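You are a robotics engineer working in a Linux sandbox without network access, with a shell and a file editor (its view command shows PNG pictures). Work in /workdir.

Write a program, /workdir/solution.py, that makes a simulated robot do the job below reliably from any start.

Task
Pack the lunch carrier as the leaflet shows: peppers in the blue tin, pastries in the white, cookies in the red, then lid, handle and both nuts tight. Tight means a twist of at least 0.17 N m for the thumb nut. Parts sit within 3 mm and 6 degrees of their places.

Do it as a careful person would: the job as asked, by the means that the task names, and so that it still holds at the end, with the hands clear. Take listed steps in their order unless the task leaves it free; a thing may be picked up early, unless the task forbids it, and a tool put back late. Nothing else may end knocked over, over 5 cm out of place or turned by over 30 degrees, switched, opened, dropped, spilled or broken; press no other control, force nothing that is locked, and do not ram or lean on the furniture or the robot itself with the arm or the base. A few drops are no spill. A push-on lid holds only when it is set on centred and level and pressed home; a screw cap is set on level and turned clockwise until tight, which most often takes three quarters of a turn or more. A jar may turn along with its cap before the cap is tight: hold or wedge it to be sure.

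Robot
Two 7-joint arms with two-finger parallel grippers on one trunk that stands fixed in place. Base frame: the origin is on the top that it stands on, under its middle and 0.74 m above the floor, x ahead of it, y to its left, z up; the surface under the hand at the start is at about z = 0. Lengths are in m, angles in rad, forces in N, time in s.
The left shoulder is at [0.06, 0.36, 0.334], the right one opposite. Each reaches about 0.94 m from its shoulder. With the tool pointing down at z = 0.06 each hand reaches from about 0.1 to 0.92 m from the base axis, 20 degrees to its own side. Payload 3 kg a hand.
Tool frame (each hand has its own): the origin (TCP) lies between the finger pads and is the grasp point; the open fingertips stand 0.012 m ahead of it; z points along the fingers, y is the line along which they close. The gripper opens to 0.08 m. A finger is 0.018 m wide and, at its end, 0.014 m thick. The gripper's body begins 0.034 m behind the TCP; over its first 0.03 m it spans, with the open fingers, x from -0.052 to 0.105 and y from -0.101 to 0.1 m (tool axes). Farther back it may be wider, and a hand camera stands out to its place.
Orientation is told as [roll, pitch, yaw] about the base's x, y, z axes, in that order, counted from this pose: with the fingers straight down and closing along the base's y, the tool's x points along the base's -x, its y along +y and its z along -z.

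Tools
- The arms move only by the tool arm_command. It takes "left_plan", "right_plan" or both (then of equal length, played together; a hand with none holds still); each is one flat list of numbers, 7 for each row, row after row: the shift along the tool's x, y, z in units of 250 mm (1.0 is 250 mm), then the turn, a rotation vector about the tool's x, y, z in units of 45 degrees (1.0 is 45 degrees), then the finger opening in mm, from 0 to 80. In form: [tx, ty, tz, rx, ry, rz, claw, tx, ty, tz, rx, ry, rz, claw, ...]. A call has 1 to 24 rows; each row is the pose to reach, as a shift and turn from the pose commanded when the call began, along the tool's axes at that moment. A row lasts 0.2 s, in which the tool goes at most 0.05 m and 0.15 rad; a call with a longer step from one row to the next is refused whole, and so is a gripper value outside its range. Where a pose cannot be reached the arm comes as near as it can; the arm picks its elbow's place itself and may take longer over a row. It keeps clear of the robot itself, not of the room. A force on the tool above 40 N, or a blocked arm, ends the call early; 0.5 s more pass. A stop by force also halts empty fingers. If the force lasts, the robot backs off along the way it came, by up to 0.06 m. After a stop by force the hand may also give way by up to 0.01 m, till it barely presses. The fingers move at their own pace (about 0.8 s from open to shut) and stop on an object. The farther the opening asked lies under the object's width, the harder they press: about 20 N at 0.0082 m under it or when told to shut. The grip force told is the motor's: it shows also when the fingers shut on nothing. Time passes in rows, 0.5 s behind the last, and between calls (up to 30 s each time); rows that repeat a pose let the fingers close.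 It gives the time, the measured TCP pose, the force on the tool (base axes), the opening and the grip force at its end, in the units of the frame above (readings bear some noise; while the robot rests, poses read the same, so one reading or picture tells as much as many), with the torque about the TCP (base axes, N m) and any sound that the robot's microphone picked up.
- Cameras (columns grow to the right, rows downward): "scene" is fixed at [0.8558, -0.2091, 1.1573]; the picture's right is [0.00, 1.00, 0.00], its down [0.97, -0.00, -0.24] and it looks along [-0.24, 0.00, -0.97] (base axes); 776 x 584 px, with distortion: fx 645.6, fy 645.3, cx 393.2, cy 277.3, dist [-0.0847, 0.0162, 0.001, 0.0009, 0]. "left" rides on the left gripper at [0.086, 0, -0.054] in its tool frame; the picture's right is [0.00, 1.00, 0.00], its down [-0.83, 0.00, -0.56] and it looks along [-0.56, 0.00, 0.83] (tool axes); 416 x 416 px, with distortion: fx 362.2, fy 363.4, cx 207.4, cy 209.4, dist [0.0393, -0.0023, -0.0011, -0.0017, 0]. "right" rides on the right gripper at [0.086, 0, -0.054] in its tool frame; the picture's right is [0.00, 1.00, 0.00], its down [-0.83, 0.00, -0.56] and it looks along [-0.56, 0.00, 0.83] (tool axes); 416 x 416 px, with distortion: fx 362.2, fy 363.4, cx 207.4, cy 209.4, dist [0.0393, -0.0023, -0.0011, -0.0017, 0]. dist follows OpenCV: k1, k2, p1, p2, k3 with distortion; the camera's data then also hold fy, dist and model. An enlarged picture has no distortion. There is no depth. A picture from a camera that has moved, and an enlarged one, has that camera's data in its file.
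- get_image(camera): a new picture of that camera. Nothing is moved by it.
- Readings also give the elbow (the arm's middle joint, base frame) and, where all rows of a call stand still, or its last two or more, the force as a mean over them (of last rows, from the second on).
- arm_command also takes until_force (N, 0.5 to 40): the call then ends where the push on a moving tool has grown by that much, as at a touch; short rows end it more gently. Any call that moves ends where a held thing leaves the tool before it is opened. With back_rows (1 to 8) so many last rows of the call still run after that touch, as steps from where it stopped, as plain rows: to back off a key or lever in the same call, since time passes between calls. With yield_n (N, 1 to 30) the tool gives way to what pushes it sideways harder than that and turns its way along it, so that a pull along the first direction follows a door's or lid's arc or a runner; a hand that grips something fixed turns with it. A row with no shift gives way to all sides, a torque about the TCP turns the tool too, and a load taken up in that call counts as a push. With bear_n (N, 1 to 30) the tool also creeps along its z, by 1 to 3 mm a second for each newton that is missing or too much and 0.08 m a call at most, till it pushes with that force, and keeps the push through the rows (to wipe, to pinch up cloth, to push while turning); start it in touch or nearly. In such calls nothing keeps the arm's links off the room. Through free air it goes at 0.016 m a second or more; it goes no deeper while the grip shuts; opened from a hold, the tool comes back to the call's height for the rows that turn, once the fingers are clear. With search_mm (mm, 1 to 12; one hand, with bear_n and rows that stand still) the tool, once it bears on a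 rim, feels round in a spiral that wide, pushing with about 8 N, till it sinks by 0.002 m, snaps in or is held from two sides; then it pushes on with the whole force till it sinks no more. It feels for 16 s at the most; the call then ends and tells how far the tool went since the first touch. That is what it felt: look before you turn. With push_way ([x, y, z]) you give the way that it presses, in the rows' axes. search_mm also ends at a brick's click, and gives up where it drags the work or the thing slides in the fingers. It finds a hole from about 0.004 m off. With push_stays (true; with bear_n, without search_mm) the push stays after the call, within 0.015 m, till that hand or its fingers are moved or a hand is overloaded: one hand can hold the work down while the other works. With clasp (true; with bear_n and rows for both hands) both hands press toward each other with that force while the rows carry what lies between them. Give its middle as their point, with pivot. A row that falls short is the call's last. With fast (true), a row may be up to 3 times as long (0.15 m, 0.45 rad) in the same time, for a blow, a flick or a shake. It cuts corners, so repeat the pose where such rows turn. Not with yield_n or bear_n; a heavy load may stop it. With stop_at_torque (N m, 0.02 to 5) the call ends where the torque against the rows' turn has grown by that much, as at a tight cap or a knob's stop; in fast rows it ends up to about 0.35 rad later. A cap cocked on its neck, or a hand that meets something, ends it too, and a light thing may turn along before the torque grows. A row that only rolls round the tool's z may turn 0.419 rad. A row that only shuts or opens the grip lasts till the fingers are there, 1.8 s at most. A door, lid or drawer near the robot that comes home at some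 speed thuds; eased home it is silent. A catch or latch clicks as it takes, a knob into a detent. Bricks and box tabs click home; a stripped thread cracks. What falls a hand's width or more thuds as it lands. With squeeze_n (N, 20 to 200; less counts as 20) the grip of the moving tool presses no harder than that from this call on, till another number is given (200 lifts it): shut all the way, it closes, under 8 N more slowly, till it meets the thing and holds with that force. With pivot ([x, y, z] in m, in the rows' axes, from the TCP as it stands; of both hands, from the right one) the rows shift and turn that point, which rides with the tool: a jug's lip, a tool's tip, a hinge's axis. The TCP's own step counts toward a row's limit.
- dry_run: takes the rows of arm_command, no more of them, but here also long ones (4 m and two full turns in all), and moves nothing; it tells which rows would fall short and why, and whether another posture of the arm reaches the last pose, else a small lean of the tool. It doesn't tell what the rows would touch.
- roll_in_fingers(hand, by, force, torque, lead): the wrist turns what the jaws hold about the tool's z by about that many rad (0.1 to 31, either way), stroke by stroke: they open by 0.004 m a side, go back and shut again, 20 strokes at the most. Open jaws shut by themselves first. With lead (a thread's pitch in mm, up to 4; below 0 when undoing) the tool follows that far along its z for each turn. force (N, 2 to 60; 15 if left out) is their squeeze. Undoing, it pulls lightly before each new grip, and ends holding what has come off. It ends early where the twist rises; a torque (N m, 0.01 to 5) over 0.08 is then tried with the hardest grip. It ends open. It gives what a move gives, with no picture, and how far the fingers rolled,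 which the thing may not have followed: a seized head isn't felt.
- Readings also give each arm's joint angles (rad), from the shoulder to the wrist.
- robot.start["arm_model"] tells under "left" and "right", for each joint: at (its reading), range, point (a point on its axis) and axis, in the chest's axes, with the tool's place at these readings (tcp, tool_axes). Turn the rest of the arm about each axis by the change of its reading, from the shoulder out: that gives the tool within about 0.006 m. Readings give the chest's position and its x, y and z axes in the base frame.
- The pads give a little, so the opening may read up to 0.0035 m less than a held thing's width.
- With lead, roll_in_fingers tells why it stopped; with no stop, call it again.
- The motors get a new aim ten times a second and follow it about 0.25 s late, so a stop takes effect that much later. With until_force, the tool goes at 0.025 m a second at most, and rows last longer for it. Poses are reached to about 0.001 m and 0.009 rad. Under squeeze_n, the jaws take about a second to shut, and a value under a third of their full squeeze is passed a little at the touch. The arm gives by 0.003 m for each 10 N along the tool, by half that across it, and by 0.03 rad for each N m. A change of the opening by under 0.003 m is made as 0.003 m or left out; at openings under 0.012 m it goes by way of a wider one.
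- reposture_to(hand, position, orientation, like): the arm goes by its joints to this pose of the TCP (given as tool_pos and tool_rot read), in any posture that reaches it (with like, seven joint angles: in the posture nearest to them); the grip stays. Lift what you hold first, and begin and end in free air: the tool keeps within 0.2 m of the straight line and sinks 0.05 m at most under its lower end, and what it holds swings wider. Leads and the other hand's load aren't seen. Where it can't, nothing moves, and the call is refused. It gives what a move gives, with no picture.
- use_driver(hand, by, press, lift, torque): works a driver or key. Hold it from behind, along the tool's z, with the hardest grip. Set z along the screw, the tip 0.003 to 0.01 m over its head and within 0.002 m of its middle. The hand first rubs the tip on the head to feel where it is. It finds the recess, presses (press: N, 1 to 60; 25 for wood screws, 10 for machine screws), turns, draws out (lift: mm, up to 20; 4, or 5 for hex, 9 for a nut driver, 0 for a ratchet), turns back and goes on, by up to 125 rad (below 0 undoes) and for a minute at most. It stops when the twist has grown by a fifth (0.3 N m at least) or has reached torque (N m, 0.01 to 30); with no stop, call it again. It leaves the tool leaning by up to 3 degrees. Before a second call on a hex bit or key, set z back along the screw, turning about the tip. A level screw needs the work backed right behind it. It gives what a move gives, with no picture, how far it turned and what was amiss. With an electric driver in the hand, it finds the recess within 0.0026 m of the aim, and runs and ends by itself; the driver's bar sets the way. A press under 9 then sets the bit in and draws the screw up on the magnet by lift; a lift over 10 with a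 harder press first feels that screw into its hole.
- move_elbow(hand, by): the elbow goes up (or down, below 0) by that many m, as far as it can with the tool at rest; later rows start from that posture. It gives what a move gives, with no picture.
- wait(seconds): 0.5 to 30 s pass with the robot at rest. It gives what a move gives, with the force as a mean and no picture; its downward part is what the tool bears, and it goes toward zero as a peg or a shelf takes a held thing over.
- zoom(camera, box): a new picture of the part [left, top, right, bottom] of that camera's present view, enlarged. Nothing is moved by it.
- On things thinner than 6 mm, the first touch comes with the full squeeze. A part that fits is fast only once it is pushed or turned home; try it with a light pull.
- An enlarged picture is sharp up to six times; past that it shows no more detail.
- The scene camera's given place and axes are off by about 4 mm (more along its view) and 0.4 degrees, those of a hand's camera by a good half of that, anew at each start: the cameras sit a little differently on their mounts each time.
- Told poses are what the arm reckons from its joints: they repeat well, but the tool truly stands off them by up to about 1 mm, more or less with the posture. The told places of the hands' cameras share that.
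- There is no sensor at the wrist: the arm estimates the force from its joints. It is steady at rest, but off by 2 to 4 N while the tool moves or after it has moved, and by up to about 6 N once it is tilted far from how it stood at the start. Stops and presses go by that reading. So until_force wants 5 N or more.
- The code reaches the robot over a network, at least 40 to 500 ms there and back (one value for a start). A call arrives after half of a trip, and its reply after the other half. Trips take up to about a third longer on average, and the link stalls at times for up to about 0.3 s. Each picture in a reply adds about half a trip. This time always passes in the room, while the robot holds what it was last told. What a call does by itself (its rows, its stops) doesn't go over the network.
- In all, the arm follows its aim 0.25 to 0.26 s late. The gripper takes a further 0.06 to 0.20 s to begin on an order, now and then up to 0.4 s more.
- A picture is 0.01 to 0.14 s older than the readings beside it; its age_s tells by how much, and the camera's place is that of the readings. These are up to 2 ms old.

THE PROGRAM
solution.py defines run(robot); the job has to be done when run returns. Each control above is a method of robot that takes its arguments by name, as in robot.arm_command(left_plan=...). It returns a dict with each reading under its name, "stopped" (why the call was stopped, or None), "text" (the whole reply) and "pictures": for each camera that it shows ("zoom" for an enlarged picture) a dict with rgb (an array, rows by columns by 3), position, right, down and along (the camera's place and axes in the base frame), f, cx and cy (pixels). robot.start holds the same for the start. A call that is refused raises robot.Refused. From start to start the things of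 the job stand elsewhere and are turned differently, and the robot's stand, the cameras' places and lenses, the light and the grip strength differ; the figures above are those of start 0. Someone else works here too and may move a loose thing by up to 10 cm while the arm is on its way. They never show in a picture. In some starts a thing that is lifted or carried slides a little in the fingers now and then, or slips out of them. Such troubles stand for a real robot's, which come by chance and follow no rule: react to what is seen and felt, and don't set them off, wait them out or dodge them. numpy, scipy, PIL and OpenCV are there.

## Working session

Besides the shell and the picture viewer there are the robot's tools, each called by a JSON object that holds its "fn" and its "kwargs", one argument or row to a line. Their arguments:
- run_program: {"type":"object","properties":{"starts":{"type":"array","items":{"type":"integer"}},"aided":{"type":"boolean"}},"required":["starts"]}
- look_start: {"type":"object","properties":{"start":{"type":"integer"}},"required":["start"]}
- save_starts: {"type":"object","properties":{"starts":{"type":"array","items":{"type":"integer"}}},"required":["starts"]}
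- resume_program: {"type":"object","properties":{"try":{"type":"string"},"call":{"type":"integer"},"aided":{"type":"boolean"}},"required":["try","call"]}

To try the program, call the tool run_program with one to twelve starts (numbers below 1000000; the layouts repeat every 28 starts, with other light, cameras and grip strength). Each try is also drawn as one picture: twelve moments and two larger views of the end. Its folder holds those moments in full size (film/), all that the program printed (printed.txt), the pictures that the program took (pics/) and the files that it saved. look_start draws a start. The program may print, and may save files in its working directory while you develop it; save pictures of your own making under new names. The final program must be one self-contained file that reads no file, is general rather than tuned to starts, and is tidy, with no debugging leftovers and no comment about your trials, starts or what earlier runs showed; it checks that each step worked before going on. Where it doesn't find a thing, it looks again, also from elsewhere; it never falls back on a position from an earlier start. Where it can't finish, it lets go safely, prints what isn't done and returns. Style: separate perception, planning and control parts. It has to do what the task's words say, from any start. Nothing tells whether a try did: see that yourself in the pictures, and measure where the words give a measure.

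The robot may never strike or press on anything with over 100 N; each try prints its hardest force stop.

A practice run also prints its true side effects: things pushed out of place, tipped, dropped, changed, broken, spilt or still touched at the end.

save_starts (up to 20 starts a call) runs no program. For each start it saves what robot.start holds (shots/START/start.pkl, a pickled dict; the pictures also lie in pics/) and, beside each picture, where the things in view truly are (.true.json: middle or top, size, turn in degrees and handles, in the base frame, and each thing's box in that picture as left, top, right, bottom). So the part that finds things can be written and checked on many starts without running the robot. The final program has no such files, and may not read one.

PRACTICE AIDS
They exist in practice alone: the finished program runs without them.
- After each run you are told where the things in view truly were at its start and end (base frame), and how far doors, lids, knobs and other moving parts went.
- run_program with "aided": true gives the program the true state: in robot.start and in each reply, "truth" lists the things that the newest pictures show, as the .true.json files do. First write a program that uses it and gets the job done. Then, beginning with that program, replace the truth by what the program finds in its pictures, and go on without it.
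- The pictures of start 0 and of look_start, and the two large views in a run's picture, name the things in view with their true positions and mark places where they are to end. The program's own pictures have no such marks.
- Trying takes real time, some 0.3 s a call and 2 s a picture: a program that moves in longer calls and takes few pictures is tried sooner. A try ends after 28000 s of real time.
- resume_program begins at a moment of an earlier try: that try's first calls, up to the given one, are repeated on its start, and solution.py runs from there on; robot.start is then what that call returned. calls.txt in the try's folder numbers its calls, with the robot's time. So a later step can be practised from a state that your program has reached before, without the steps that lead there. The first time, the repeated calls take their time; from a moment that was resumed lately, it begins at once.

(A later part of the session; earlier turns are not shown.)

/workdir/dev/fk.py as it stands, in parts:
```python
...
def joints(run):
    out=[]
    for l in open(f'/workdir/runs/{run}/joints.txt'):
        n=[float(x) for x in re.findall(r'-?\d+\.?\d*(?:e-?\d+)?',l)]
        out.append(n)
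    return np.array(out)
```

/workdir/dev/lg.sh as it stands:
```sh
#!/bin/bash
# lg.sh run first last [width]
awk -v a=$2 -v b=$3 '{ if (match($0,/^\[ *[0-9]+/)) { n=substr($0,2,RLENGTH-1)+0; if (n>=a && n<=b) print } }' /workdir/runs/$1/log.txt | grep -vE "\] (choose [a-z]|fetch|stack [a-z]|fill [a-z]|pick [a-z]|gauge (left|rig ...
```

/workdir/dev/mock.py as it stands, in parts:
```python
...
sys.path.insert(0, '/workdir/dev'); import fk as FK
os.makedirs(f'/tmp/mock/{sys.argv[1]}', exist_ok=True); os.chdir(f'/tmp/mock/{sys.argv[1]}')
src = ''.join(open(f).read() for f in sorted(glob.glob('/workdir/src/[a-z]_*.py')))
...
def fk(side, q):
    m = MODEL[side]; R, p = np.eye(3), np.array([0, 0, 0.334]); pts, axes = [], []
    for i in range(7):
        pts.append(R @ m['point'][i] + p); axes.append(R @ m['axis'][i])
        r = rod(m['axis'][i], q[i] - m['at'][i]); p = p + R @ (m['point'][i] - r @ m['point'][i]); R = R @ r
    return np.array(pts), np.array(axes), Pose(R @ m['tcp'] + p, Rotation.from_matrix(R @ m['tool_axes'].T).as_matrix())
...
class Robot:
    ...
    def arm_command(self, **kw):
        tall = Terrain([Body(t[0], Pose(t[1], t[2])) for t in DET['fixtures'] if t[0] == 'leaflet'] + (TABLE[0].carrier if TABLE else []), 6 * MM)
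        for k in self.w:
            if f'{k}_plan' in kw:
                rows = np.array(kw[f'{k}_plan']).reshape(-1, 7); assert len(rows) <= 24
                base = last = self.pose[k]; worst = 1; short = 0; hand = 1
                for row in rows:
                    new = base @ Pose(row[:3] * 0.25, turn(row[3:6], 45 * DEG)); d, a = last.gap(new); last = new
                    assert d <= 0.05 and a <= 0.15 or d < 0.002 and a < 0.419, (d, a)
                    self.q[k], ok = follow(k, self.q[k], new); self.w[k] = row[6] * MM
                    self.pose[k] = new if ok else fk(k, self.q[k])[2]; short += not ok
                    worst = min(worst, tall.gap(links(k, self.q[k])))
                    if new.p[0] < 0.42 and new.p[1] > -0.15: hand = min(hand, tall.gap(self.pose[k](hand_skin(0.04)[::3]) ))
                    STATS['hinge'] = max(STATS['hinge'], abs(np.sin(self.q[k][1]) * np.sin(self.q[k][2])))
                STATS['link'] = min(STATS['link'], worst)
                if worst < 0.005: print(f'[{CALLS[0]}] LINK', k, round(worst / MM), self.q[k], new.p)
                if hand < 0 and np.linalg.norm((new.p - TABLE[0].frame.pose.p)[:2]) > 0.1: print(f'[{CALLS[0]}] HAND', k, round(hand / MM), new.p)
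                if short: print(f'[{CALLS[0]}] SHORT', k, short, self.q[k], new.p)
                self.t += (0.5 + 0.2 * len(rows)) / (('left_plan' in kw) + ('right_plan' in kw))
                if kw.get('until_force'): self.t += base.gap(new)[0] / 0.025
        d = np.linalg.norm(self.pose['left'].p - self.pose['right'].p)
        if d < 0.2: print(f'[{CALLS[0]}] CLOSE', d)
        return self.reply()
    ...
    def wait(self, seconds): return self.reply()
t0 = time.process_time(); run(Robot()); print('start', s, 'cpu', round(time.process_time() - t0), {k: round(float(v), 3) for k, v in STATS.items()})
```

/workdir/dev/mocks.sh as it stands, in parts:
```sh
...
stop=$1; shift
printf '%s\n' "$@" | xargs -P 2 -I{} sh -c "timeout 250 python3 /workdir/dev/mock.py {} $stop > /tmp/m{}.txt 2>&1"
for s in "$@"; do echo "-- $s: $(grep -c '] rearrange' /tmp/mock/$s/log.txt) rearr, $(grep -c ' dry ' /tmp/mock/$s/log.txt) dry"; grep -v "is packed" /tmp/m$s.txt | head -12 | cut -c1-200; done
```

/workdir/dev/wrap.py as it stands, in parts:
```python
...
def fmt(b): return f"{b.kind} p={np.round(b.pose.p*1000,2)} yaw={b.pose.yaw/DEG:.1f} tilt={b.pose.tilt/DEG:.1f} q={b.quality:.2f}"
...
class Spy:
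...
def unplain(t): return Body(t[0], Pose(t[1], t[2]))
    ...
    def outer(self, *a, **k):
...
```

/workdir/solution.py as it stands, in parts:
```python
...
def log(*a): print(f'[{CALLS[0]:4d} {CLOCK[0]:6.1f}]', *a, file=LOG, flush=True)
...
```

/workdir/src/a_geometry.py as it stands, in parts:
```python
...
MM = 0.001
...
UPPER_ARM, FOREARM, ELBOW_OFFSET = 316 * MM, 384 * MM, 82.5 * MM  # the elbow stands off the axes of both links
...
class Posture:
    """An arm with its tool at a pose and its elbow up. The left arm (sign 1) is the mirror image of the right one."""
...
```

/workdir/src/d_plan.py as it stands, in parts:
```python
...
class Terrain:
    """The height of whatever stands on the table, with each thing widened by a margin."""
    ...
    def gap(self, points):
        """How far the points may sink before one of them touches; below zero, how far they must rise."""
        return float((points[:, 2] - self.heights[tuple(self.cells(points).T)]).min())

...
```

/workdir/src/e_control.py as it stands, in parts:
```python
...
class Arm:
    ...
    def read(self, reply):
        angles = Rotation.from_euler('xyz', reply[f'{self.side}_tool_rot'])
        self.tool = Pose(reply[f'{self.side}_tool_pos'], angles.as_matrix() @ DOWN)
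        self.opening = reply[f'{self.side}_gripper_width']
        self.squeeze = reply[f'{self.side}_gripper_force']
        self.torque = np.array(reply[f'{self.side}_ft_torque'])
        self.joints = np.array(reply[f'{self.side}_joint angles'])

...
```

View /tmp/n.png

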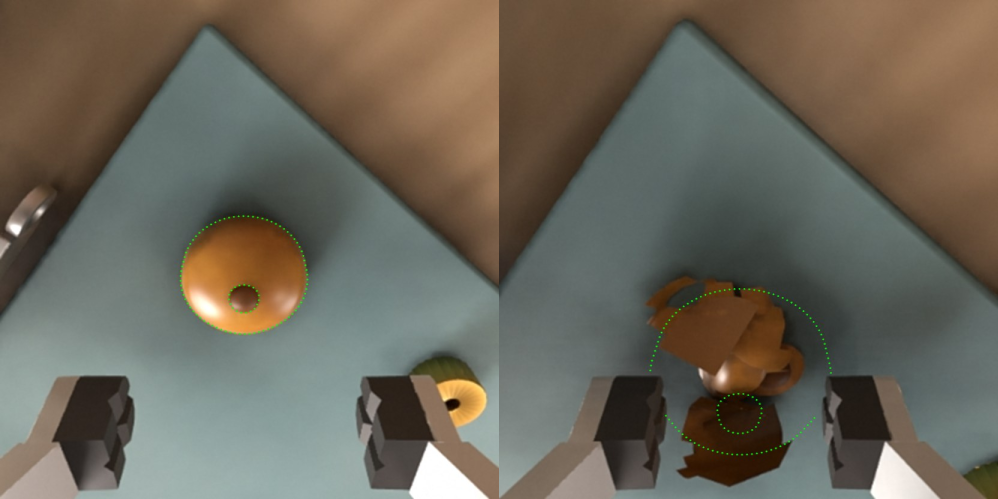

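```bash
cd /workdir; ls runs | grep -E "^01[012]"; for d in runs/011_*; do echo "== $d"; head -c 2500 $d/printed.txt; echo; done | cut -c1-260 | head -90
```

```text
010_start0
010_start10
010_start4
010_start8
011_start0
011_start10
011_start2
011_start8
012_start12
012_start16
012_start2
012_start8
== runs/011_start0
pastry 0 A46: 46.9/1.5 46.7/1.6 | B46: 46.4/1.4 46.4/1.6 | C46: 46.5/1.6 46.4/1.7 | A46: 47.2/1.3 46.2/0.1['stopped in row 3 (left hand): the held thing left the tool; the commanded pose is now the measured one'] | B46: 46.1/0.9 46.7/1.7['stopped in row 4 (lef
cookie 0 A38.5: 39.2/0.9 39.2/1.4 | B38.5: 39.0/1.5 39.2/1.3 | C38.5: 39.0/2.4 39.2/1.8 | A37: 38.9/3.8 39.0/3.3 | B37: 38.9/3.5 38.9/3.9 | C37: 38.8/3.4 38.9/4.0 | A0: 38.1/20.2 38.1/20.0
cookie 1 A0: 17.3/20.4 17.3/19.9['heard: crash', 'stops so far: 1, the hardest at 40 N', 'stopped in row 3 (left hand): the force on the tool passed its limit at 40 N (the readings are from after the stop); the commanded pose is now the measured one']
pepper 0 A37.5: 38.7/3.3 38.8/3.0['stops so far: 1, the hardest at 40 N', 'stops so far: 1, the hardest at 40 N'] | B37.5: 38.9/2.7 39.0/2.6['stops so far: 1, the hardest at 40 N', 'stops so far: 1, the hardest at 40 N'] | C37.5: 36.4/17.3 36.4/16.6['stops so 

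== runs/011_start10
pastry 0 C46: 46.6/1.9 46.4/1.6 | A46: 47.0/2.9 46.6/1.8 | B46: 45.4/2.9 45.4/2.6['stopped in row 3 (left hand): the held thing left the tool; the commanded pose is now the measured one'] | C46: 40.9/11.3 46.2/0.0['stopped in row 7 (left hand): the held thing 
pastry 1 A47.5: 46.4/18.4 48.1/1.9 | B47.5: 46.7/1.6 46.7/1.5['stopped in row 4 (left hand): the held thing left the tool; the commanded pose is now the measured one'] | C47.5: 47.6/1.1 47.8/1.1 | A47.5: 41.8/8.3 48.0/0.7['stopped in row 1 (left hand): the hel
cookie 0 C38.5: 38.2/21.2 38.2/21.5['stopped in row 7 (left hand): the held thing left the tool; the commanded pose is now the measured one'] | A38.5: 39.1/1.6 39.1/2.7 | B38.5: 39.2/3.0 39.2/2.5 | A37: 38.8/5.9 38.8/6.1 | B37: 38.8/6.1 38.8/6.4 | C37: 38.8/4.
pepper 0 A37.5: 38.4/2.8 38.4/2.7 | B37.5: 38.5/3.2 38.5/2.2 | C37.5: 36.0/18.6 36.0/19.0['stopped in row 7 (left hand): the held thing left the tool; the commanded pose is now the measured one'] | A35: 37.2/7.7 37.2/7.5

== runs/011_start2
pastry 0 A44: 44.3/3.7 44.3/3.5['stopped in row 1 (left hand): the held thing left the tool; the commanded pose is now the measured one', 'stopped in row 1 (left hand): the held thing left the tool; the commanded pose is now the measured one'] | B44: 39.6/12.6
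pastry 1 A47.5: 47.9/1.4 47.5/1.0 | B47.5: 46.8/1.5 46.8/1.5['stopped in row 3 (left hand): the held thing left the tool; the commanded pose is now the measured one'] | C47.5: 46.8/2.3 46.8/1.8['stopped in row 7 (left hand): the held thing left the tool; the c
cookie 0 A0: 38.2/19.1 38.2/19.1 | A0: 38.2/18.4 38.2/18.1 | A38: 38.9/6.4 38.9/3.0 | B38: 38.9/3.4 38.9/3.5 | C38: 38.9/2.3 38.9/2.3 | A38: 38.5/9.0 38.9/3.4 | B38: 38.9/2.9 38.9/3.6 | C38: 38.9/3.2 38.9/3.2
pepper 0 A37.5: 38.5/3.0 38.5/2.7 | B37.5: 36.4/20.4 36.0/20.5['stopped in row 4 (left hand): the held thing left the tool; the commanded pose is now the measured one'] | C37.5: 38.5/3.4 38.5/3.0 | A35: 37.4/8.2 37.4/8.7

== runs/011_start8
pastry 0 B46: 44.5/2.5 44.6/2.1['stopped in row 2 (left hand): the held thing left the tool; the commanded pose is now the measured one'] | C46: 45.8/1.4 45.8/1.6['stopped in row 7 (left hand): the held thing left the tool; the commanded pose is now the measur
cookie 0 B38.5: 38.8/0.1 38.8/0.0['heard: crash']
cookie 1 A0: 38.3/19.0 38.3/19.0 | A0: 38.2/20.3 38.2/20.0 | A0: 38.2/20.2 38.2/19.7 | A38.5: 31.3/3.8 38.8/0.0['heard: crash', 'stopped in row 1 (left hand): the held thing left the tool; the commanded pose is now the measured one']
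pepper 0 A37.5: 37.8/5.9 37.4/5.5['stopped in row 1 (left hand): the held thing left the tool; the commanded pose is now the measured one'] | B37.5: 38.6/0.0 38.6/0.5['stops so far: 1, the hardest at 40 N', 'stopped in row 3 (left hand): the force on the tool 
```

```bash
cd /workdir; for d in runs/011_start10 runs/011_start2 runs/011_start8 runs/012_*; do echo "== $d"; sed -E "s/\['stopped in row ([0-9]+) \(left hand\): the held[^]]*\]/[LEFT\1]/g; s/\['heard: crash[^]]*\]/[CRASH]/g; s/\['stops so far[^]]*\]//g" $d/printed.txt | grep -E "cookie|pepper"; done | cut -c1-900; sed -n '/^def run/,$p' runs/012_start2/solution.py | head -60
```

```text
== runs/011_start10
cookie 0 C38.5: 38.2/21.2 38.2/21.5[LEFT7] | A38.5: 39.1/1.6 39.1/2.7 | B38.5: 39.2/3.0 39.2/2.5 | A37: 38.8/5.9 38.8/6.1 | B37: 38.8/6.1 38.8/6.4 | C37: 38.8/4.4 38.6/5.7 | A0: 38.2/17.5 38.2/18.1
pepper 0 A37.5: 38.4/2.8 38.4/2.7 | B37.5: 38.5/3.2 38.5/2.2 | C37.5: 36.0/18.6 36.0/19.0[LEFT7] | A35: 37.2/7.7 37.2/7.5
== runs/011_start2
cookie 0 A0: 38.2/19.1 38.2/19.1 | A0: 38.2/18.4 38.2/18.1 | A38: 38.9/6.4 38.9/3.0 | B38: 38.9/3.4 38.9/3.5 | C38: 38.9/2.3 38.9/2.3 | A38: 38.5/9.0 38.9/3.4 | B38: 38.9/2.9 38.9/3.6 | C38: 38.9/3.2 38.9/3.2
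pepper 0 A37.5: 38.5/3.0 38.5/2.7 | B37.5: 36.4/20.4 36.0/20.5[LEFT4] | C37.5: 38.5/3.4 38.5/3.0 | A35: 37.4/8.2 37.4/8.7
== runs/011_start8
cookie 0 B38.5: 38.8/0.1 38.8/0.0[CRASH]
cookie 1 A0: 38.3/19.0 38.3/19.0 | A0: 38.2/20.3 38.2/20.0 | A0: 38.2/20.2 38.2/19.7 | A38.5: 31.3/3.8 38.8/0.0[CRASH]
pepper 0 A37.5: 37.8/5.9 37.4/5.5[LEFT1] | B37.5: 38.6/0.0 38.6/0.5 | C37.5: 37.6/0.1 34.9/28.2 | A35: 36.1/10.7 36.0/11.2
== runs/012_start12
== runs/012_start16
== runs/012_start2
== runs/012_start8
def run(robot):
    L, R = Arm(robot, 'left'), Arm(robot, 'right'); L.other, R.other = R, L
    exp_var(robot, L, R, truth_bodies(robot.start['truth']), [(37, 12), (36, 12), (34.5, 9), (0, 9)])
```

```bash
cd /workdir; for d in runs/012_*; do echo "== $d"; ls $d; cat $d/printed.txt $d/log.txt 2>/dev/null | cut -c1-700; done | head -70; grep -n "def exp_var" -A45 runs/012_start2/solution.py
```

```text
== runs/012_start12
calls.txt
film
film.png
pics
printed.txt
solution.py
37 38.6/6 38.6/7 38.6/8>8 38.5/7 38.5/9 38.9/6>6 38.6/7 38.9/5 38.9/7>7 38.6/7 38.6/8 38.7/7>8
36 38.5/10 38.5/11 38.5/11>11 38.5/10 38.5/11 38.5/11>11 38.5/11 38.5/12 38.5/11>11 38.5/11 38.6/10 38.5/11>11
34.5 38.1/17 38.1/16 38.1/16>16 38.0/17 38.0/16 38.0/16>15 38.0/15 38.0/15 38.0/16>16
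== runs/012_start16
calls.txt
film
film.png
pics
printed.txt
solution.py
37 38.6/11 38.9/8 38.6/12>12 38.6/12 38.6/12 38.9/7>7 38.6/11 38.6/11 38.9/9>8 38.6/12 38.6/12 38.6/12>12
36 38.4/16 38.4/16 38.4/16>16 38.4/15 38.6/14 38.4/16>16 38.6/14 38.4/16 38.6/14>14 38.4/16 38.4/16 38.6/14>15
34.5 33.3/0LCRASH
0 0.0/32 0.0/32 0.0/0>0 0.0/0 0.8/0 0.8/0>0 0.3/0 0.6/0 0.0/0>0
== runs/012_start2
calls.txt
film
film.png
pics
printed.txt
solution.py
37 37.1/0 37.1/0 37.1/0>0 36.7/0 36.7/0 36.7/0>0 36.7/0 36.7/0 37.1/0>0 37.1/0 37.1/0 37.1/0>0
36 38.5/11 38.5/11 38.5/12>11 38.5/11 38.5/11 38.5/12>12 38.5/12 38.5/12 38.5/12>12 38.5/11 38.5/12 38.5/11>12
34.5 38.5/16 38.5/15 38.5/15>15 38.5/14 38.5/16 38.5/15>15 38.5/14 38.5/15 38.5/15>15
0 0.0/0LCRASH
== runs/012_start8
calls.txt
film
film.png
pics
printed.txt
solution.py
37 38.6/11 38.6/12 38.6/11>12 38.6/11 38.6/12 38.6/12>12 38.6/12 38.6/12 38.6/11>11 38.6/12 38.6/11 38.6/11>11
36 37.0/5 34.9/3LCRASH
34.5 33.7/0LCRASH
0 0.0/11 0.0/32 0.0/0>0 0.0/24 0.0/31 0.0/0>0 0.0/32 0.0/32 0.2/0>0
637:def exp_var(robot, L, R, bodies, plan):
638-    R.run(straight(R.tool, Pose((0.5, -0.55, 0.3), DOWN)))
639-    L.run(straight(L.tool, Pose((0.55, 0.15, 0.25), DOWN)), squeeze_n=20)
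640-    items = [b for b in bodies if b.kind == 'cookie']
641-    for item, (a, n) in zip(items, plan):
642-        approach(L, item, 15.5, 40, heading=-90)
643-        v = L.look(item.centre, 0.04)
644-        out = []
645-        for k in range(n):
646-            r = L.run([a * MM])
647-            rec = f'{L.opening/MM:.1f}/{L.squeeze:.0f}'
648-            ex = extra(r)
649-            if k % 3 == 2:
650-                r = L.run([L.tool.shifted(Z * 0.002), L.tool]); ex += extra(r); rec += f'>{L.squeeze:.0f}'
651-            out.append(rec + ('L' if 'left the' in str(ex) else '') + ('CRASH' if 'crash' in str(ex) else ''))
652-            L.run([0.052])
653-            if 'CRASH' in out[-1]: break
654-        print(a, ' '.join(out))
655-
656-def run(robot):
657-    L, R = Arm(robot, 'left'), Arm(robot, 'right'); L.other, R.other = R, L
658-    exp_var(robot, L, R, truth_bodies(robot.start['truth']), [(37, 12), (36, 12), (34.5, 9), (0, 9)])
```

```bash
cd /workdir; python3 - <<'EOF'
import re, glob
for d in sorted(glob.glob('runs/02[25]_*')):
    prev = None; out = []
    for l in open(d + '/log.txt'):
        m = re.match(r'\[ *(\d+) +([\d.]+)\] +arm', l)
        if not m: continue
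        t = float(m[2]); w = re.findall(r'w([\d.]+)/([\d.]+)', l)
        if "'squeeze_n': 20}" in l: out.append(f'{t - prev:.1f}s {pw[0][0]}>{w[0][0]}/{w[0][1]}')
        prev, pw = t, w
    print(d, ' | '.join(out))
EOF
grep -n "def exp_" -A40 runs/011_start10/solution.py | sed -n '/^[0-9]*:def exp_food\|^[0-9]*:def exp_grip\|variant\|mode/,$p' | head -60; grep -n "^def " runs/011_start10/solution.py | tail -8
```

```text
runs/022_start0 1.2s 52.0>37.8/5.5 | 1.0s 51.8>37.7/5.0 | 1.1s 51.7>37.7/6.0 | 1.2s 51.7>37.7/5.8 | 1.0s 51.7>37.5/5.3 | 1.0s 51.5>37.7/5.3 | 1.0s 51.7>37.7/6.0 | 1.2s 51.7>37.6/5.8 | 1.1s 62.6>47.5/1.8 | 1.1s 63.1>47.6/1.1 | 1.1s 52.4>38.8/2.8 | 1.2s 52.8>38.8/4.1 | 1.1s 52.8>38.9/4.8 | 1.0s 52.9>38.8/4.3
runs/022_start10 1.9s 52.0>37.1/7.6 | 2.0s 52.1>37.1/7.5 | 2.1s 52.1>37.1/8.0 | 2.0s 52.1>37.2/7.7 | 1.3s 63.2>46.9/2.4 | 1.4s 62.6>47.5/2.0 | 1.4s 52.8>38.6/4.3 | 2.1s 52.6>38.2/4.5 | 1.5s 53.0>38.6/5.9 | 1.3s 52.6>37.9/3.5
runs/022_start13 1.8s 51.9>36.3/13.9 | 1.8s 51.7>36.5/11.8 | 1.9s 52.5>36.4/13.7 | 1.9s 52.4>36.4/14.0 | 1.5s 63.4>46.5/1.7 | 1.8s 63.3>45.9/2.1
runs/022_start22 1.8s 52.1>37.0/9.5 | 1.7s 52.1>37.0/10.2 | 1.8s 52.1>37.0/9.6 | 1.7s 51.8>37.2/9.2 | 1.7s 63.1>46.3/1.5 | 1.9s 63.1>46.3/1.3
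runs/025_start11 1.3s 52.1>37.5/8.3 | 1.5s 51.6>37.5/7.4 | 1.4s 51.6>37.5/7.9 | 1.3s 51.6>37.8/8.0 | 1.5s 51.6>37.5/9.0 | 1.4s 52.4>37.5/7.4 | 1.4s 62.6>47.3/1.4 | 1.2s 63.2>47.8/1.0 | 1.3s 52.9>38.9/4.2 | 1.3s 52.9>38.6/3.9 | 1.3s 52.9>38.6/4.5 | 1.5s 52.7>38.6/4.3 | 1.3s 52.7>38.1/3.0
runs/025_start13 1.7s 51.9>36.3/14.3 | 1.9s 51.7>36.5/11.9 | 1.9s 51.7>36.4/13.8 | 2.0s 52.4>36.4/14.1 | 1.7s 63.4>46.3/1.5 | 1.8s 63.3>45.8/1.8 | 1.5s 52.8>37.9/11.5 | 1.8s 53.1>38.2/10.8 | 2.0s 53.2>38.1/11.4 | 1.9s 53.1>38.4/11.2
runs/025_start14 1.4s 51.9>37.5/7.5 | 1.5s 52.5>37.2/6.7 | 1.4s 52.4>37.5/7.9 | 1.4s 52.4>37.5/6.6 | 1.4s 51.5>37.7/7.7 | 1.2s 51.7>37.7/6.6 | 1.2s 62.6>47.0/1.1 | 1.5s 63.3>44.9/3.0 | 1.4s 44.9>47.5/0.8 | 1.2s 52.9>38.9/4.6 | 1.2s 52.9>38.6/4.7 | 1.2s 52.6>38.5/4.8 | 1.2s 53.3>39.1/3.6
runs/025_start22 1.7s 52.1>37.0/9.5 | 1.8s 52.1>37.0/9.7 | 1.8s 52.1>37.0/10.1 | 1.8s 52.1>37.2/10.1 | 1.7s 63.1>46.1/1.3 | 2.0s 62.9>46.3/1.0 | 1.5s 52.3>38.4/4.9 | 2.2s 53.5>38.2/4.8 | 1.8s 53.3>37.4/15.5 | 1.8s 53.3>38.4/7.6
607:def truth_bodies(truth):
615:def fmt(b): return f"{b.kind} p={np.round(b.pose.p*1000,2)} yaw={b.pose.yaw/DEG:.2f} tilt={b.pose.tilt/DEG:.1f} q={b.quality:.2f}"
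616:def tail(r, n=2): return ' | '.join(r['text'].splitlines()[-n:])
617:def calibrate(A, frame):
628:def extra(r):
630:def approach(L, item, h, w, heading=-30):
636:def exp_var(robot, L, R, bodies, plan):
661:def run(robot):
```

```bash
cd /workdir; sed -n '628,680p' runs/011_start10/solution.py; grep -h pastry runs/011_*/printed.txt | sed -E "s/\['stopped in row ([0-9]+) \(left hand\): the held[^]]*\]/[LEFT\1]/g; s/\['heard: crash[^]]*\]/[CRASH]/g; s/\['stops so far[^]]*\]//g" | cut -c1-700; cat runs/010_*/printed.txt | cut -c1-400 | head -60
```

```text
def extra(r):
    return [l for l in r['text'].splitlines() if not l.startswith(('left', 'right', 'chest', 'time'))]
def approach(L, item, h, w, heading=-30):
    g = Pose(item.pose.p + Z * h * MM, attitude(heading * DEG, 0))
    pre = g.shifted(Z * 0.06)
    L.run(straight(L.tool, Pose((*L.tool.p[:2], max(L.tool.p[2], 0.1)), L.tool.R), Pose((*pre.p[:2], 0.1), g.R), g.shifted(Z * 0.03)) + [g, g], claw=(w + 16) * MM)
HW = {'pepper': (33, 39.2), 'cookie': (15.5, 40), 'pastry': (18, 50)}

def exp_var(robot, L, R, bodies, plan):
    R.run(straight(R.tool, Pose((0.5, -0.55, 0.3), DOWN)))
    L.run(straight(L.tool, Pose((0.55, 0.15, 0.25), DOWN)), squeeze_n=20)
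    for food, n, trials in plan:
        item = [b for b in bodies if b.kind == food][n]
        h, w = HW[food]
        approach(L, item, h, w)
        home = L.tool
        out = []
        for t in trials.split():
            how, a = t[0], float(t[1:])
            if how == 'A': r = L.run([a * MM])
            if how == 'B': r = L.run([L.tool.shifted(Z * 0.0002 * k) for k in (1, 2, 3, 4)], claw=a * MM)
            if how == 'C':
                rows = [L.plan([L.tool.shifted(Z * 0.0002 * k)], claw=(a + d) * MM)[0] for k, d in enumerate((12, 8, 4, 4, 0, 0, 0), 1)]
                r = robot.arm_command(left_plan=np.ravel(rows).tolist()); L.read(r); L.claw = a * MM
            rec = f'{t}: {L.opening/MM:.1f}/{L.squeeze}'
            ex = extra(r)
            r = L.run([L.tool.shifted(Z * 0.01), L.tool.shifted(Z * 0.01), home])
            rec += f' {L.opening/MM:.1f}/{L.squeeze}' + (str(ex + extra(r)) if ex + extra(r) else '')
            out.append(rec)
            L.run([(w + 14) * MM] * 2)
            if 'crash' in rec: break
        print(food, n, ' | '.join(out))

def run(robot):
    L, R = Arm(robot, 'left'), Arm(robot, 'right'); L.other, R.other = R, L
    bodies = truth_bodies(robot.start['truth'])
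    key = round(robot.start['left_tool_pos'][0], 3)
    exp_var(robot, L, R, bodies, WHICH[min(WHICH, key=lambda k: abs(k - key))])
WHICH = {0.6325: [('pastry', 0, 'A46 B46 C46 A46 B46 C46 A44 B44 C44'), ('cookie', 0, 'A38.5 B38.5 C38.5 A37 B37 C37 A0'), ('cookie', 1, 'A0 A0 A0 A38.5 A38.5 A38'), ('pepper', 0, 'A37.5 B37.5 C37.5 A35')],
  0.5474: [('pastry', 0, 'B46 C46 A46 B46 C46 A46 B44 C44 A44'), ('cookie', 0, 'B38.5 C38.5 A38.5 A37 B37 C37 A0'), ('cookie', 1, 'A0 A0 A0 A38.5 A38.5 A38'), ('pepper', 0, 'A37.5 B37.5 C37.5 A35')],
  0.4833: [('pastry', 0, 'C46 A46 B46 C46 A46 B46 C44 A44 B44'), ('pastry', 1, 'A47.5 B47.5 C47.5 A47.5 B47.5 C47.5'), ('cookie', 0, 'C38.5 A38.5 B38.5 A37 B37 C37 A0'), ('pepper', 0, 'A37.5 B37.5 C37.5 A35')],
  0.5091: [('pastry', 0, 'A44 B44 C44 A44 B44 C44 A46 B46 C46'), ('pastry', 1, 'A47.5 B47.5 C47.5 A47.5 B47.5 C47.5'), ('cookie', 0, 'A0 A0 A38 B38 C38 A38 B38 C38'), ('pepper', 0, 'A37.5 B37.5 C37.5 A35')]}
pastry 0 A46: 46.9/1.5 46.7/1.6 | B46: 46.4/1.4 46.4/1.6 | C46: 46.5/1.6 46.4/1.7 | A46: 47.2/1.3 46.2/0.1[LEFT3] | B46: 46.1/0.9 46.7/1.7[LEFT4] | C46: 46.3/1.6 46.2/0.9 | A44: 44.9/2.4 44.9/2.8 | B44: 44.9/2.2 44.9/2.6 | C44: 44.7/2.5 44.7/2.4
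pastry 0 C46: 46.6/1.9 46.4/1.6 | A46: 47.0/2.9 46.6/1.8 | B46: 45.4/2.9 45.4/2.6[LEFT3] | C46: 40.9/11.3 46.2/0.0[LEFT7] | A46: 46.7/1.3 46.6/1.9 | B46: 46.6/1.6 46.6/1.5 | C44: 39.8/12.9 44.3/4.0[LEFT7] | A44: 40.1/13.0 45.0/2.7[LEFT1] | B44: 44.9/2.5 44.9/3.1
pastry 1 A47.5: 46.4/18.4 48.1/1.9 | B47.5: 46.7/1.6 46.7/1.5[LEFT4] | C47.5: 47.6/1.1 47.8/1.1 | A47.5: 41.8/8.3 48.0/0.7[LEFT1] | B47.5: 47.0/1.6 47.0/1.6[LEFT3] | C47.5: 41.8/8.5 48.0/1.3[LEFT7]
pastry 0 A44: 44.3/3.7 44.3/3.5[LEFT1] | B44: 39.6/12.6 39.6/13.2[LEFT2] | C44: 43.6/2.9 43.9/3.7[LEFT7] | A44: 42.8/4.9 42.8/5.2[LEFT1] | B44: 44.6/2.5 44.6/2.8 | C44: 42.1/19.4 42.5/18.4[LEFT7] | A46: 40.7/10.5 46.4/0.2[LEFT1] | B46: 40.7/11.2 43.9/16.6[LEFT3] | C46: 40.7/10.4 55.8/0.4[LEFT7]
pastry 1 A47.5: 47.9/1.4 47.5/1.0 | B47.5: 46.8/1.5 46.8/1.5[LEFT3] | C47.5: 46.8/2.3 46.8/1.8[LEFT7] | A47.5: 46.8/1.9 46.8/1.6[LEFT1] | B47.5: 46.8/2.0 46.8/1.4[LEFT3] | C47.5: 46.8/1.8 46.8/1.7[LEFT7]
pastry 0 B46: 44.5/2.5 44.6/2.1[LEFT2] | C46: 45.8/1.4 45.8/1.6[LEFT7] | A46: 44.8/1.7 44.8/2.5[LEFT1] | B46: 44.5/2.4 44.6/2.5[LEFT4] | C46: 45.8/1.4 46.0/1.7[LEFT7] | A46: 44.8/1.6 44.8/1.4[LEFT1] | B44: 42.8/4.0 43.0/4.2[LEFT2] | C44: 42.7/4.5 42.7/4.1 | A44: 43.4/3.3 43.4/3.6[LEFT1]
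left mount [0.4197 2.6644 0.9896] [0.1899 0.0519 0.0017] frame p=[ 471.56 -182.17   -0.01] yaw=15.70 tilt=0.1 q=0.65 [array([0.4708, 0.0099]), array([-0.1502, -0.0981]), array([-0.2944,  0.291 ])]
nut p=[583.03 137.17   8.77] yaw=-0.06 tilt=0.1 q=0.84
grip 0.0398 0.0
nut p=[581.62 135.86   9.74] yaw=-2.28 tilt=0.1 q=0.87
grip 0.0227 20.3
in hand [-0.2697  0.5084 14.991 ] nut p=[ 539.24 -162.61  172.41] yaw=0.00 tilt=0.6 q=0.89
touch [ 539.9 -162.7  175.1] [ 538.7202 -163.0504  165.065 ] [4.2 1.4 2.2] stopped in row 2 (left hand): the force on the tool changed by as much as was asked; the commanded pose now lies on the row's line, as far along as the tool got
roll 50.4 [ 538.8 -162.4  174.5] 154.58415636605523 0.0357 [ 1.2 -0.5  1.7] [-0.31 -0.17  0.05] None ['fingers rolled: 6.999', 'strokes: 3']
roll 118.8 [ 545.5 -167.1  169. ] 94.7127597239528 0.0357 [0.3 0.1 0.4] [-0.37 -0.1   0.05] None ['fingers rolled: 19.897', 'strokes: 7']
cookie 0
   39.5 40.0 0.0 []
   39 39.4 0.6 []
   39 39.2 1.8 [] (39.2, 1.6, [])
   39 38.8 4.7 [] (38.8, 4.8, [])
   38.5 38.2 21.6 ['stopped in row 2 (left hand): the held thing left the tool; the commanded pose is now the measured one'] (38.2, 21.6, [])
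   38.5 39.1 2.1 [] (39.1, 2.1, [])
   38.5 39.1 2.2 [] (39.1, 1.6, [])
   38 39.0 2.9 [] (39.0, 2.7, [])
   38 39.0 3.3 [] (39.0, 2.5, [])
   lifted 39.0 2.9 []
cookie 1
   39.5 40.0 0.1 []
   39 39.4 0.9 [] (39.4, 0.9, [])
   39 38.8 5.4 [] (38.8, 5.2, [])
   39 39.4 1.4 [] (39.4, 1.7, [])
   38.5 39.2 1.7 [] (39.2, 1.8, [])
   38.5 39.1 2.5 [] (39.1, 2.3, [])
   38.5 39.1 2.9 [] (39.1, 1.9, [])
   38 39.0 3.1 [] (39.0, 2.8, [])
   38 38.6 8.5 [] (39.0, 2.9, [])
   lifted 39.0 2.8 []
pepper 0
   39 38.2 3.7 [] (38.2, 3.7, [])
   38 36.0 17.7 [] (36.0, 17.8, [])
   37 37.6 8.6 [] (35.9, 19.5, [])
   36 37.4 6.0 [] (37.4, 6.1, [])
   lifted 37.4 6.3 []
pastry 0
   49 47.6 2.4 [] (50.2, 0.1, [])
   48 43.4 12.2 [] (47.9, 0.4, [])
   47 47.6 1.4 [] (47.4, 0.9, [])
   46 41.0 10.1 ['stopped in row 2 (left hand): the held thing left the tool; the commanded pose is now the measured one'] (46.6, 0.7, [])
   lifted 45.8 0.1 []
pastry 0
   50 50.0 0.0 []
   49 49.2 0.4 []
   48 45.8 4.1 [] (47.9, 0.7, [])
   47 47.3 1.5 [] (47.2, 1.1, [])
   46 46.7 2.0 [] (45.9, 1.5, [])
   45 45.6 2.4 [] (45.6, 2.1, [])
   44 44.5 3.5 [] (44.5, 2.7, [])
   43 43.6 5.6 [] (43.2, 3.6, [])
   42 43.5 3.9 [] (43.3, 4.0, [])
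   lifted 43.3 3.7 []
pastry 1
   49 49.4 0.3 []
   48 46.9 2.4 [] (46.6, 0.9, [])
   47 47.1 0.8 []
   46 46.5 1.7 [] (46.5, 1.6, [])
   lifted 46.5 1.3 []
```

```bash
cd /workdir; dev/lg.sh 025_start13 168 176 220; dev/lg.sh 025_start13 200 272 250 | grep -v "fit0" | head -70
```

```text
[ 168 327.1] arm {L: 1} l [ 511.8 -187.5 110.3] h19.2 F[-0.1 0.3 2.2] Tz-0.03 w52.8/0.1 
[ 169 328.4] arm {L: 3} l [ 511.2 -187.1 217.8] h19.2 F[ 0.3 -0.4 -0.3] Tz-0.11 w52.8/0.0 
[ 171 331.4] arm {L: 10} l [ 498.8 -176.2 207.9] h-56.3 F[ 0.5 -0.2 1.9] Tz-0.02 w52.8/0.0 
[ 172 331.4] fit036 confirm | pastry p=[ 508.26 -188.72 58.72] yaw=19.0 tilt=3.7 q=0.77 d=[-0.81 -0.05 -1.51] r=[ 0.25 -3.72 -0. ] | white tin p=[ 533.92 -180.06 54.2 ] yaw=19.1 tilt=0.0 q=0.76 d=[-0.65 -0.34 0. ] r=[-0.
[ 172 331.4] confirm -> rel [-27.09 0.19 6. ] want (-27.7, 0, 6.0) error 0.6 mm 0.0 deg cpu 1.4
[ 172 331.4] done packing a pastry
[ 172 331.4] ===== 9 packing a red tin
[ 172 331.4] inspect red tin
[ 173 337.9] arm {R: 19} r [ 479.4 -499.7 354. ] h-0.1 F[-0.5 -0.9 -0.2] Tz-0.02 w20.7/0.0 
[ 174 340.0] arm {L: 7} l [ 265.2 -332. 246.7] h-49.9 F[1.3 1.2 0.7] Tz-0.04 w52.8/0.1 
[ 176 344.1] arm {L: 15} l [ 373.2 -351. 247. ] h-141.2 F[-1.3 0.6 1.5] Tz-0.1 w52.8/0.0 left hand out of reach, approached as far as the arm can: row 15 (row 15: the arm would meet the other arm; short by 0.01 m and 0.1
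[ 201 390.1] arm {L: 15} l [ 378. -352.4 247.5] h-146.2 F[-1.3 1.1 1.1] Tz-0.02 w52.8/0.1 left hand out of reach, approached as far as the arm can: row 15 (row 15: the arm would meet the other arm; short by 0.005 m and 0.07 rad)
[ 202 390.1] STALL left want [ 383.22 -353.28 247.61] h-150 gap 5.294935994310544 3.782076081340236 [ 1.11 0.93 0.11 0.86 -0.16 1.37 -1.34] [-0.57 -0.34 0.23 2.37 0.08 1.11 -0.39] every row is in reach
[ 203 392.7] arm {L: 1} l [ 383.7 -353.2 248.1] h-150.3 F[-1.1 1. 0.5] Tz-0.22 w52.8/0.0 
[ 204 393.8] elbow left [ 1.56 1.14 -0.99 0.8 0.79 1.49 -1.7 ] 
[ 205 394.8] elbow left [ 1.56 1.14 -0.99 0.8 0.79 1.49 -1.7 ] 
[ 206 395.8] elbow left [ 1.56 1.14 -0.99 0.8 0.79 1.49 -1.7 ] 
[ 207 395.8] inspect -> red tin p=[ 319.38 -392.75 5.01] yaw=155.0 tilt=5.2 q=0.68 cpu 1.2
[ 209 395.8] choose -> left pick [ 339.95 -342.53 39.55] h155 lean 21 release [ 516.28 -127.67 124.2 ] h-161 lean 16 gripcost 5.333333333333333 cpu 0.4
[ 210 402.7] arm {L: 11} l [ 340.3 -343. 108.9] h154.1 F[-0.1 0.6 2.6] Tz-0.07 w21.4/0.0 
[ 211 404.1] elbow left [ 1.11 0.84 0.15 1.46 -0.62 0.72 -1.94] 
[ 213 407.3] arm {L: 4, U: 6.0} l [ 339.5 -341.8 70.4] h154.4 F[-1.7 0.6 3.9] Tz-0.03 w21.4/0.0 3 (left hand): the arm was blocked (forearm on something outside); 
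[ 213 407.3] MISHAP in pick the fingers met something on their way down to the red tin
[ 213 407.3] take_stock
[ 214 409.3] arm {L: 4} l [ 339.6 -342. 220.5] h154.4 F[0.2 0.9 0.9] Tz-0.22 w21.4/0.1 stops so far: 1
[ 214 409.3] survey
[ 215 414.9] arm {L: 24, R: 24} l [384.5 38.7 410.2] h-46.2 F[-1. -1.3 0.6] Tz-0.03 w21.4/0.0 r [ 308.3 -419.8 485.3] h0.1 F[-0.9 0. -0.8] Tz-0.08 w20.7/0.1 stops so far: 1
[ 216 417.0] arm {L: 7} l [397.7 150.2 461.6] h0.2 F[-0.2 -1. -0.7] Tz-0.11 w21.4/0.0 stops so far: 1
[ 219 420.3] arm {L: 6, R: 6} l [560.7 249.1 356.4] h-0.2 F[-2.2 -0.8 0. ] Tz0.09 w21.4/0.0 r [ 520.9 -279.9 426. ] h0.0 F[-1.9 1.6 0.5] Tz0.2 w20.7/0.0 stops so far: 1
[ 222 423.6] arm {L: 6, R: 6} l [561.2 30. 357. ] h-0.1 F[-0.6 -0.1 -1.2] Tz-0.03 w21.4/0.1 r [ 539.9 -520. 426.3] h0.0 F[-0.7 3. 0.9] Tz0.18 w20.7/0.0 stops so far: 1
[ 224 423.6] survey -> 
[ 224 423.6] inspect red tin
[ 225 435.2] arm {R: 5} r [ 479.3 -500.7 354.6] h0.0 F[-1.2 0. 1.2] Tz0.03 w20.7/0.0 stops so far: 1
[ 226 438.4] arm {L: 11} l [ 265. -332.6 246.9] h-50.0 F[-1. 0.4 0.1] Tz-0.07 w21.4/0.1 stops so far: 1
[ 228 442.6] arm {L: 15} l [ 383.5 -352.4 247.4] h-149.9 F[-1.5 1.4 2.5] Tz-0.12 w21.4/0.1 stops so far: 1
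[ 229 443.9] elbow left [ 1.05 0.95 0.23 0.84 -0.26 1.38 -1.38] 
[ 230 443.9] inspect -> red tin p=[ 319.19 -392.56 4.83] yaw=155.0 tilt=5.0 q=0.68 cpu 1.2
[ 232 443.9] choose -> left pick [ 339.9 -342.35 39.29] h155 lean 20 release [ 516.22 -127.57 124.2 ] h-161 lean 16 gripcost 5.333333333333333 cpu 0.4
[ 233 449.5] arm {L: 11} l [ 340.4 -342.3 109.8] h154.1 F[-0.2 -0.3 1.3] Tz-0.13 w21.4/0.1 stops so far: 1
[ 234 451.2] elbow left [ 1.12 0.83 0.14 1.46 -0.6 0.71 -1.95] 
[ 236 455.0] arm {L: 4, U: 6.0} l [ 339.3 -347.3 63.4] h154.7 F[-1.3 1.5 2.3] Tz-0.1 w21.4/0.1 4 (left hand): the arm was blocked (forearm on something outside); 
[ 236 455.0] MISHAP in pick the fingers met something on their way down to the red tin
[ 236 455.0] take_stock
[ 237 457.4] arm {L: 4} l [ 339.3 -346.7 218.4] h154.7 F[ 0.1 -0.1 0.9] Tz-0.26 w21.4/0.1 the left forearm leant on something, up to 23 N hardest press of base, trunk or arm so far: 39 N stops so far: 2
[ 237 457.4] survey
[ 238 463.7] arm {L: 24, R: 24} l [384.8 37.2 409.9] h-46.2 F[-1.4 -0.2 -1.4] Tz-0.1 w21.4/0.0 r [ 308.6 -420.1 486.6] h0.3 F[-0.2 1.5 -1.2] Tz0.02 w20.7/0.1 hardest press of base, trunk or arm so far: 39 N stops so far: 2
[ 239 465.9] arm {L: 7} l [398.3 149.5 462.5] h0.0 F[-0.3 -0.6 -1.9] Tz-0.02 w21.4/0.0 hardest press of base, trunk or arm so far: 39 N stops so far: 2
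[ 242 469.2] arm {L: 6, R: 6} l [560.2 249.4 356.9] h0.1 F[-1.2 -0.3 -1.4] Tz-0.02 w21.4/0.1 r [ 519.2 -281. 427.1] h0.0 F[-0.8 2.9 0.4] Tz0.3 w20.7/0.0 hardest press of base, trunk or arm so far: 39 N stops so far: 2
[ 245 472.5] arm {L: 6, R: 6} l [560.9 30.3 356.7] h0.1 F[-0.5 0.2 -1.6] Tz-0.03 w21.4/0.1 r [ 541.4 -518.9 425.8] h0.1 F[-1.8 2.1 0.1] Tz0.2 w20.7/0.0 hardest press of base, trunk or arm so far: 39 N stops so far: 2
[ 247 472.5] survey -> 
[ 247 472.5] inspect red tin
[ 248 487.1] arm {R: 5} r [ 480.4 -499.6 353.8] h0.0 F[ 0.3 -0.4 0.1] Tz0.0 w20.7/0.1 hardest press of base, trunk or arm so far: 39 N stops so far: 2
[ 249 490.1] arm {L: 11} l [ 264.4 -332.2 248.7] h-49.9 F[0.1 1.4 0. ] Tz-0.05 w21.4/0.0 hardest press of base, trunk or arm so far: 39 N stops so far: 2
[ 251 495.1] arm {L: 15} l [ 382.2 -353.5 247.7] h-150.2 F[-0.7 2.5 1.1] Tz-0.01 w21.4/0.1 hardest press of base, trunk or arm so far: 39 N stops so far: 2
[ 252 496.3] elbow left [ 0.99 0.97 0.37 0.83 -0.38 1.4 -1.34] 
[ 253 497.3] elbow left [ 0.99 0.97 0.37 0.83 -0.38 1.4 -1.34] 
[ 254 498.3] elbow left [ 0.99 0.97 0.37 0.83 -0.38 1.4 -1.34] 
[ 255 498.3] inspect -> red tin p=[ 319.3 -392.71 4.99] yaw=155.1 tilt=5.2 q=0.68 cpu 1.1
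[ 257 498.3] choose -> left pick [ 339.75 -342.38 39.43] h155 lean 21 release [ 516.21 -127.35 124.2 ] h-161 lean 16 gripcost 5.333333333333333 cpu 0.5
[ 258 504.0] arm {L: 11} l [ 339.8 -342.5 109.3] h154.3 F[-0.7 1. 4. ] Tz-0.06 w21.4/0.0 hardest press of base, trunk or arm so far: 39 N stops so far: 2
[ 259 505.7] elbow left [ 1.09 0.84 0.18 1.46 -0.65 0.72 -1.92] 
[ 261 509.9] arm {L: 4, U: 6.0} l [ 339.6 -342.4 38.6] h154.5 F[-1.3 -0.1 3.5] Tz0.04 w21.4/0.0 hardest press of base, trunk or arm so far: 39 N stops so far: 2
[ 262 511.0] arm {L: 1, sq: 200} l [ 339.6 -342.5 38.8] h154.6 F[-1. -0.5 3.7] Tz0.06 w3.9/44.1 hardest press of base, trunk or arm so far: 39 N stops so far: 2
[ 263 512.3] arm {L: 2} l [ 339.8 -341.8 63.4] h154.5 F[-0.8 0.2 0. ] Tz-0.21 w3.8/43.9 hardest press of base, trunk or arm so far: 39 N stops so far: 2
[ 264 512.3] pick -> True cpu 0.7
[ 265 517.3] arm {L: 11, R: 11} l [ 515. -127. 209.] h-161.4 F[-1.1 -0.2 -0.7] Tz-0.21 w3.8/43.9 r [ 402.6 -408.5 363.3] h59.8 F[-1.9 -1.5 -1.8] Tz-0.09 w20.7/0.0 hardest press of base, trunk or arm so far: 39 N stops so far: 2
[ 267 520.1] arm {R: 9} r [ 665.5 -408.4 363.7] h120.1 F[-1.6 0.5 -0.4] Tz0.14 w20.7/0.1 hardest press of base, trunk or arm so far: 39 N stops so far: 2
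[ 268 520.1] gauge -> load in tool [-7.34 55.08 31.66] nominal [-8.82 55.8 30.76] rot [ 0.69 0.16 -0.49] cpu 2.1
[ 269 525.1] arm {L: 3, U: 6.0} l [ 515.7 -129.2 166.3] h-161.4 F[-0.8 -0.2 2.9] Tz-0.03 w3.8/44.4 hardest press of base, trunk or arm so far: 39 N stops so far: 2
[ 271 528.3] arm {L: 3, U: 12.0} l [ 516.2 -129.6 123.9] h-161.3 F[-1.5 0.8 9.1] Tz-0.08 w3.8/43.4 hardest press of base, trunk or arm so far: 39 N stops so far: 2
[ 272 529.8] arm {L: 1} l [ 516.1 -129.6 123.8] h-161.3 F[-0.2 -0.2 3.3] Tz-0.09 w20.9/0.0 hardest press of base, trunk or arm so far: 39 N stops so far: 2
```

```bash
cd /workdir; cat > /tmp/t4.py <<'EOF'
import sys
sys.argv = ['x', '13', '1']
text = open('/workdir/dev/mock.py').read().rsplit('t0 = time', 1)[0].replace("os.chdir(f'/tmp/mock/{sys.argv[1]}')", "os.chdir('/tmp')")
exec(text)
import ast
def joints(run):
    J = {}
    for l in open(f'/workdir/runs/{run}/joints.txt'):
        n, rest = l.split(' ', 1); a, b = rest.split('] ['); J[int(n)] = (np.array(ast.literal_eval(a + ']')), np.array(ast.literal_eval('[' + b)))
    return J
from scipy.optimize import minimize
def dist(body, p):
    S = body.pose(body.shape.solids[0].points); e = ConvexHull(S).equations
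    r = minimize(lambda x: ((x - p) ** 2).sum(), S.mean(0), constraints={'type': 'ineq', 'fun': lambda x: -(e[:, :3] @ x + e[:, 3])})
    return np.sqrt(r.fun), r.x
for run, idx, calls in (('025_start13', 9, (213, 236, 261, 204)), ('025_start11', 9, (341, 370, 371))):
    st = eval(open(f'/workdir/runs/{run}/state{idx:02d}.txt').read()); J = joints(run)
    leaf = [unplain(t) for t in st['table']['fixtures'] if t[0] == 'leaflet'][0]
    print(run, fmt(leaf), leaf.pose(leaf.shape.solids[0].points)[4:])
    for n in calls:
        if n not in J: continue
        q = J[n][0]; p, a, t = fk('left', q)
        P = Posture(np.array([0.06, 0.36, 0.334]), 1, t)
        fore = np.linspace(p[4], p[4] + 0.384 * a[4], 20); upper = np.linspace(p[0], p[2], 12)
        d = [dist(leaf, x) for x in fore]; k = np.argmin([x[0] for x in d])
        print(n, q, t.p, 'fore', round(d[k][0] * 1000), 'at', k, fore[k], d[k][1], 'upper', round(min(dist(leaf, x)[0] for x in upper) * 1000), 'elbow', round(dist(leaf, p[3])[0] * 1000))
        pf = P.wrist - np.outer(np.linspace(0, 1, 20) * FOREARM, P.forearm)
        print('    planned', P.joints, 'fore', round(min(dist(leaf, x)[0] for x in pf) * 1000), 'gap', Terrain([leaf], 12 * MM).gap(P.skin), 'wrist', P.wrist, p[4])
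EOF
python3 /tmp/t4.py
```

```text
025_start13 leaflet p=[ 353.16 -658.08    0.  ] yaw=0.1 tilt=0.0 q=0.00 [[ 0.24 -0.87  0.3 ]
 [ 0.24 -0.44  0.3 ]]
213 [ 1.12  0.9   0.13  1.45 -0.65  0.66 -1.9 ] [ 0.34 -0.34  0.07] fore 213 at 0 [ 0.28 -0.23  0.26] [ 0.26 -0.44  0.25] upper 628 elbow 558
    planned [ 1.22  0.9   0.    1.46 -0.5   0.62 -1.97] fore 213 gap 0.1784394347261915 wrist [ 0.27 -0.23  0.25] [ 0.28 -0.23  0.26]
236 [ 1.14  0.93  0.11  1.43 -0.65  0.62 -1.89] [ 0.34 -0.35  0.06] fore 211 at 0 [ 0.28 -0.23  0.25] [ 0.26 -0.44  0.24] upper 621 elbow 552
    planned [ 1.22  0.92  0.    1.44 -0.53  0.59 -1.95] fore 211 gap 0.16815240196106773 wrist [ 0.27 -0.23  0.25] [ 0.28 -0.23  0.25]
261 [ 1.11  0.97  0.14  1.41 -0.7   0.62 -1.85] [ 0.34 -0.34  0.04] fore 213 at 0 [ 0.28 -0.23  0.23] [ 0.27 -0.44  0.22] upper 611 elbow 545
    planned [ 1.22  0.96  0.    1.43 -0.54  0.58 -1.93] fore 213 gap 0.1461074150004802 wrist [ 0.28 -0.23  0.22] [ 0.28 -0.23  0.23]
204 [ 1.56  1.14 -0.99  0.8   0.79  1.49 -1.7 ] [ 0.38 -0.35  0.25] fore 230 at 0 [ 0.32 -0.29  0.45] [ 0.24 -0.44  0.3 ] upper 571 elbow 525
    planned [ 1.16  0.94  0.    0.84 -0.07  1.37 -1.44] fore 245 gap 0.33328540647369903 wrist [ 0.34 -0.28  0.46] [ 0.32 -0.29  0.45]
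025_start11 leaflet p=[290.11  80.13   0.  ] yaw=3.4 tilt=0.0 q=0.00 [[ 0.19 -0.14  0.3 ]
 [ 0.16  0.29  0.3 ]]
341 [ 1.44  0.93 -0.51  0.97  0.4   1.25 -3.  ] [ 0.37 -0.37  0.25] fore 188 at 7 [ 0.24 -0.16  0.48] [ 0.19 -0.14  0.3 ] upper 123 elbow 169
    planned [ 1.17  0.87  0.    0.98 -0.03  1.22 -2.84] fore 203 gap 0.08837247209916488 wrist [ 0.33 -0.27  0.45] [ 0.32 -0.28  0.45]
370 [ 1.44  0.93 -0.51  0.97  0.4   1.25 -3.  ] [ 0.37 -0.37  0.25] fore 188 at 7 [ 0.24 -0.16  0.48] [ 0.19 -0.14  0.3 ] upper 123 elbow 169
    planned [ 1.17  0.87  0.    0.98 -0.03  1.22 -2.84] fore 203 gap 0.08837247209916488 wrist [ 0.33 -0.27  0.45] [ 0.32 -0.28  0.45]
371 [ 2.52  0.46 -1.98  1.95  0.33  1.67 -0.37] [0.39 0.05 0.42] fore 368 at 6 [0.25 0.09 0.66] [0.18 0.09 0.3 ] upper 131 elbow 366
    planned [ 0.76 -0.14  0.    1.97 -0.01  1.6  -0.04] fore 389 gap 0.31933238113206686 wrist [0.37 0.06 0.64] [0.36 0.04 0.64]
```

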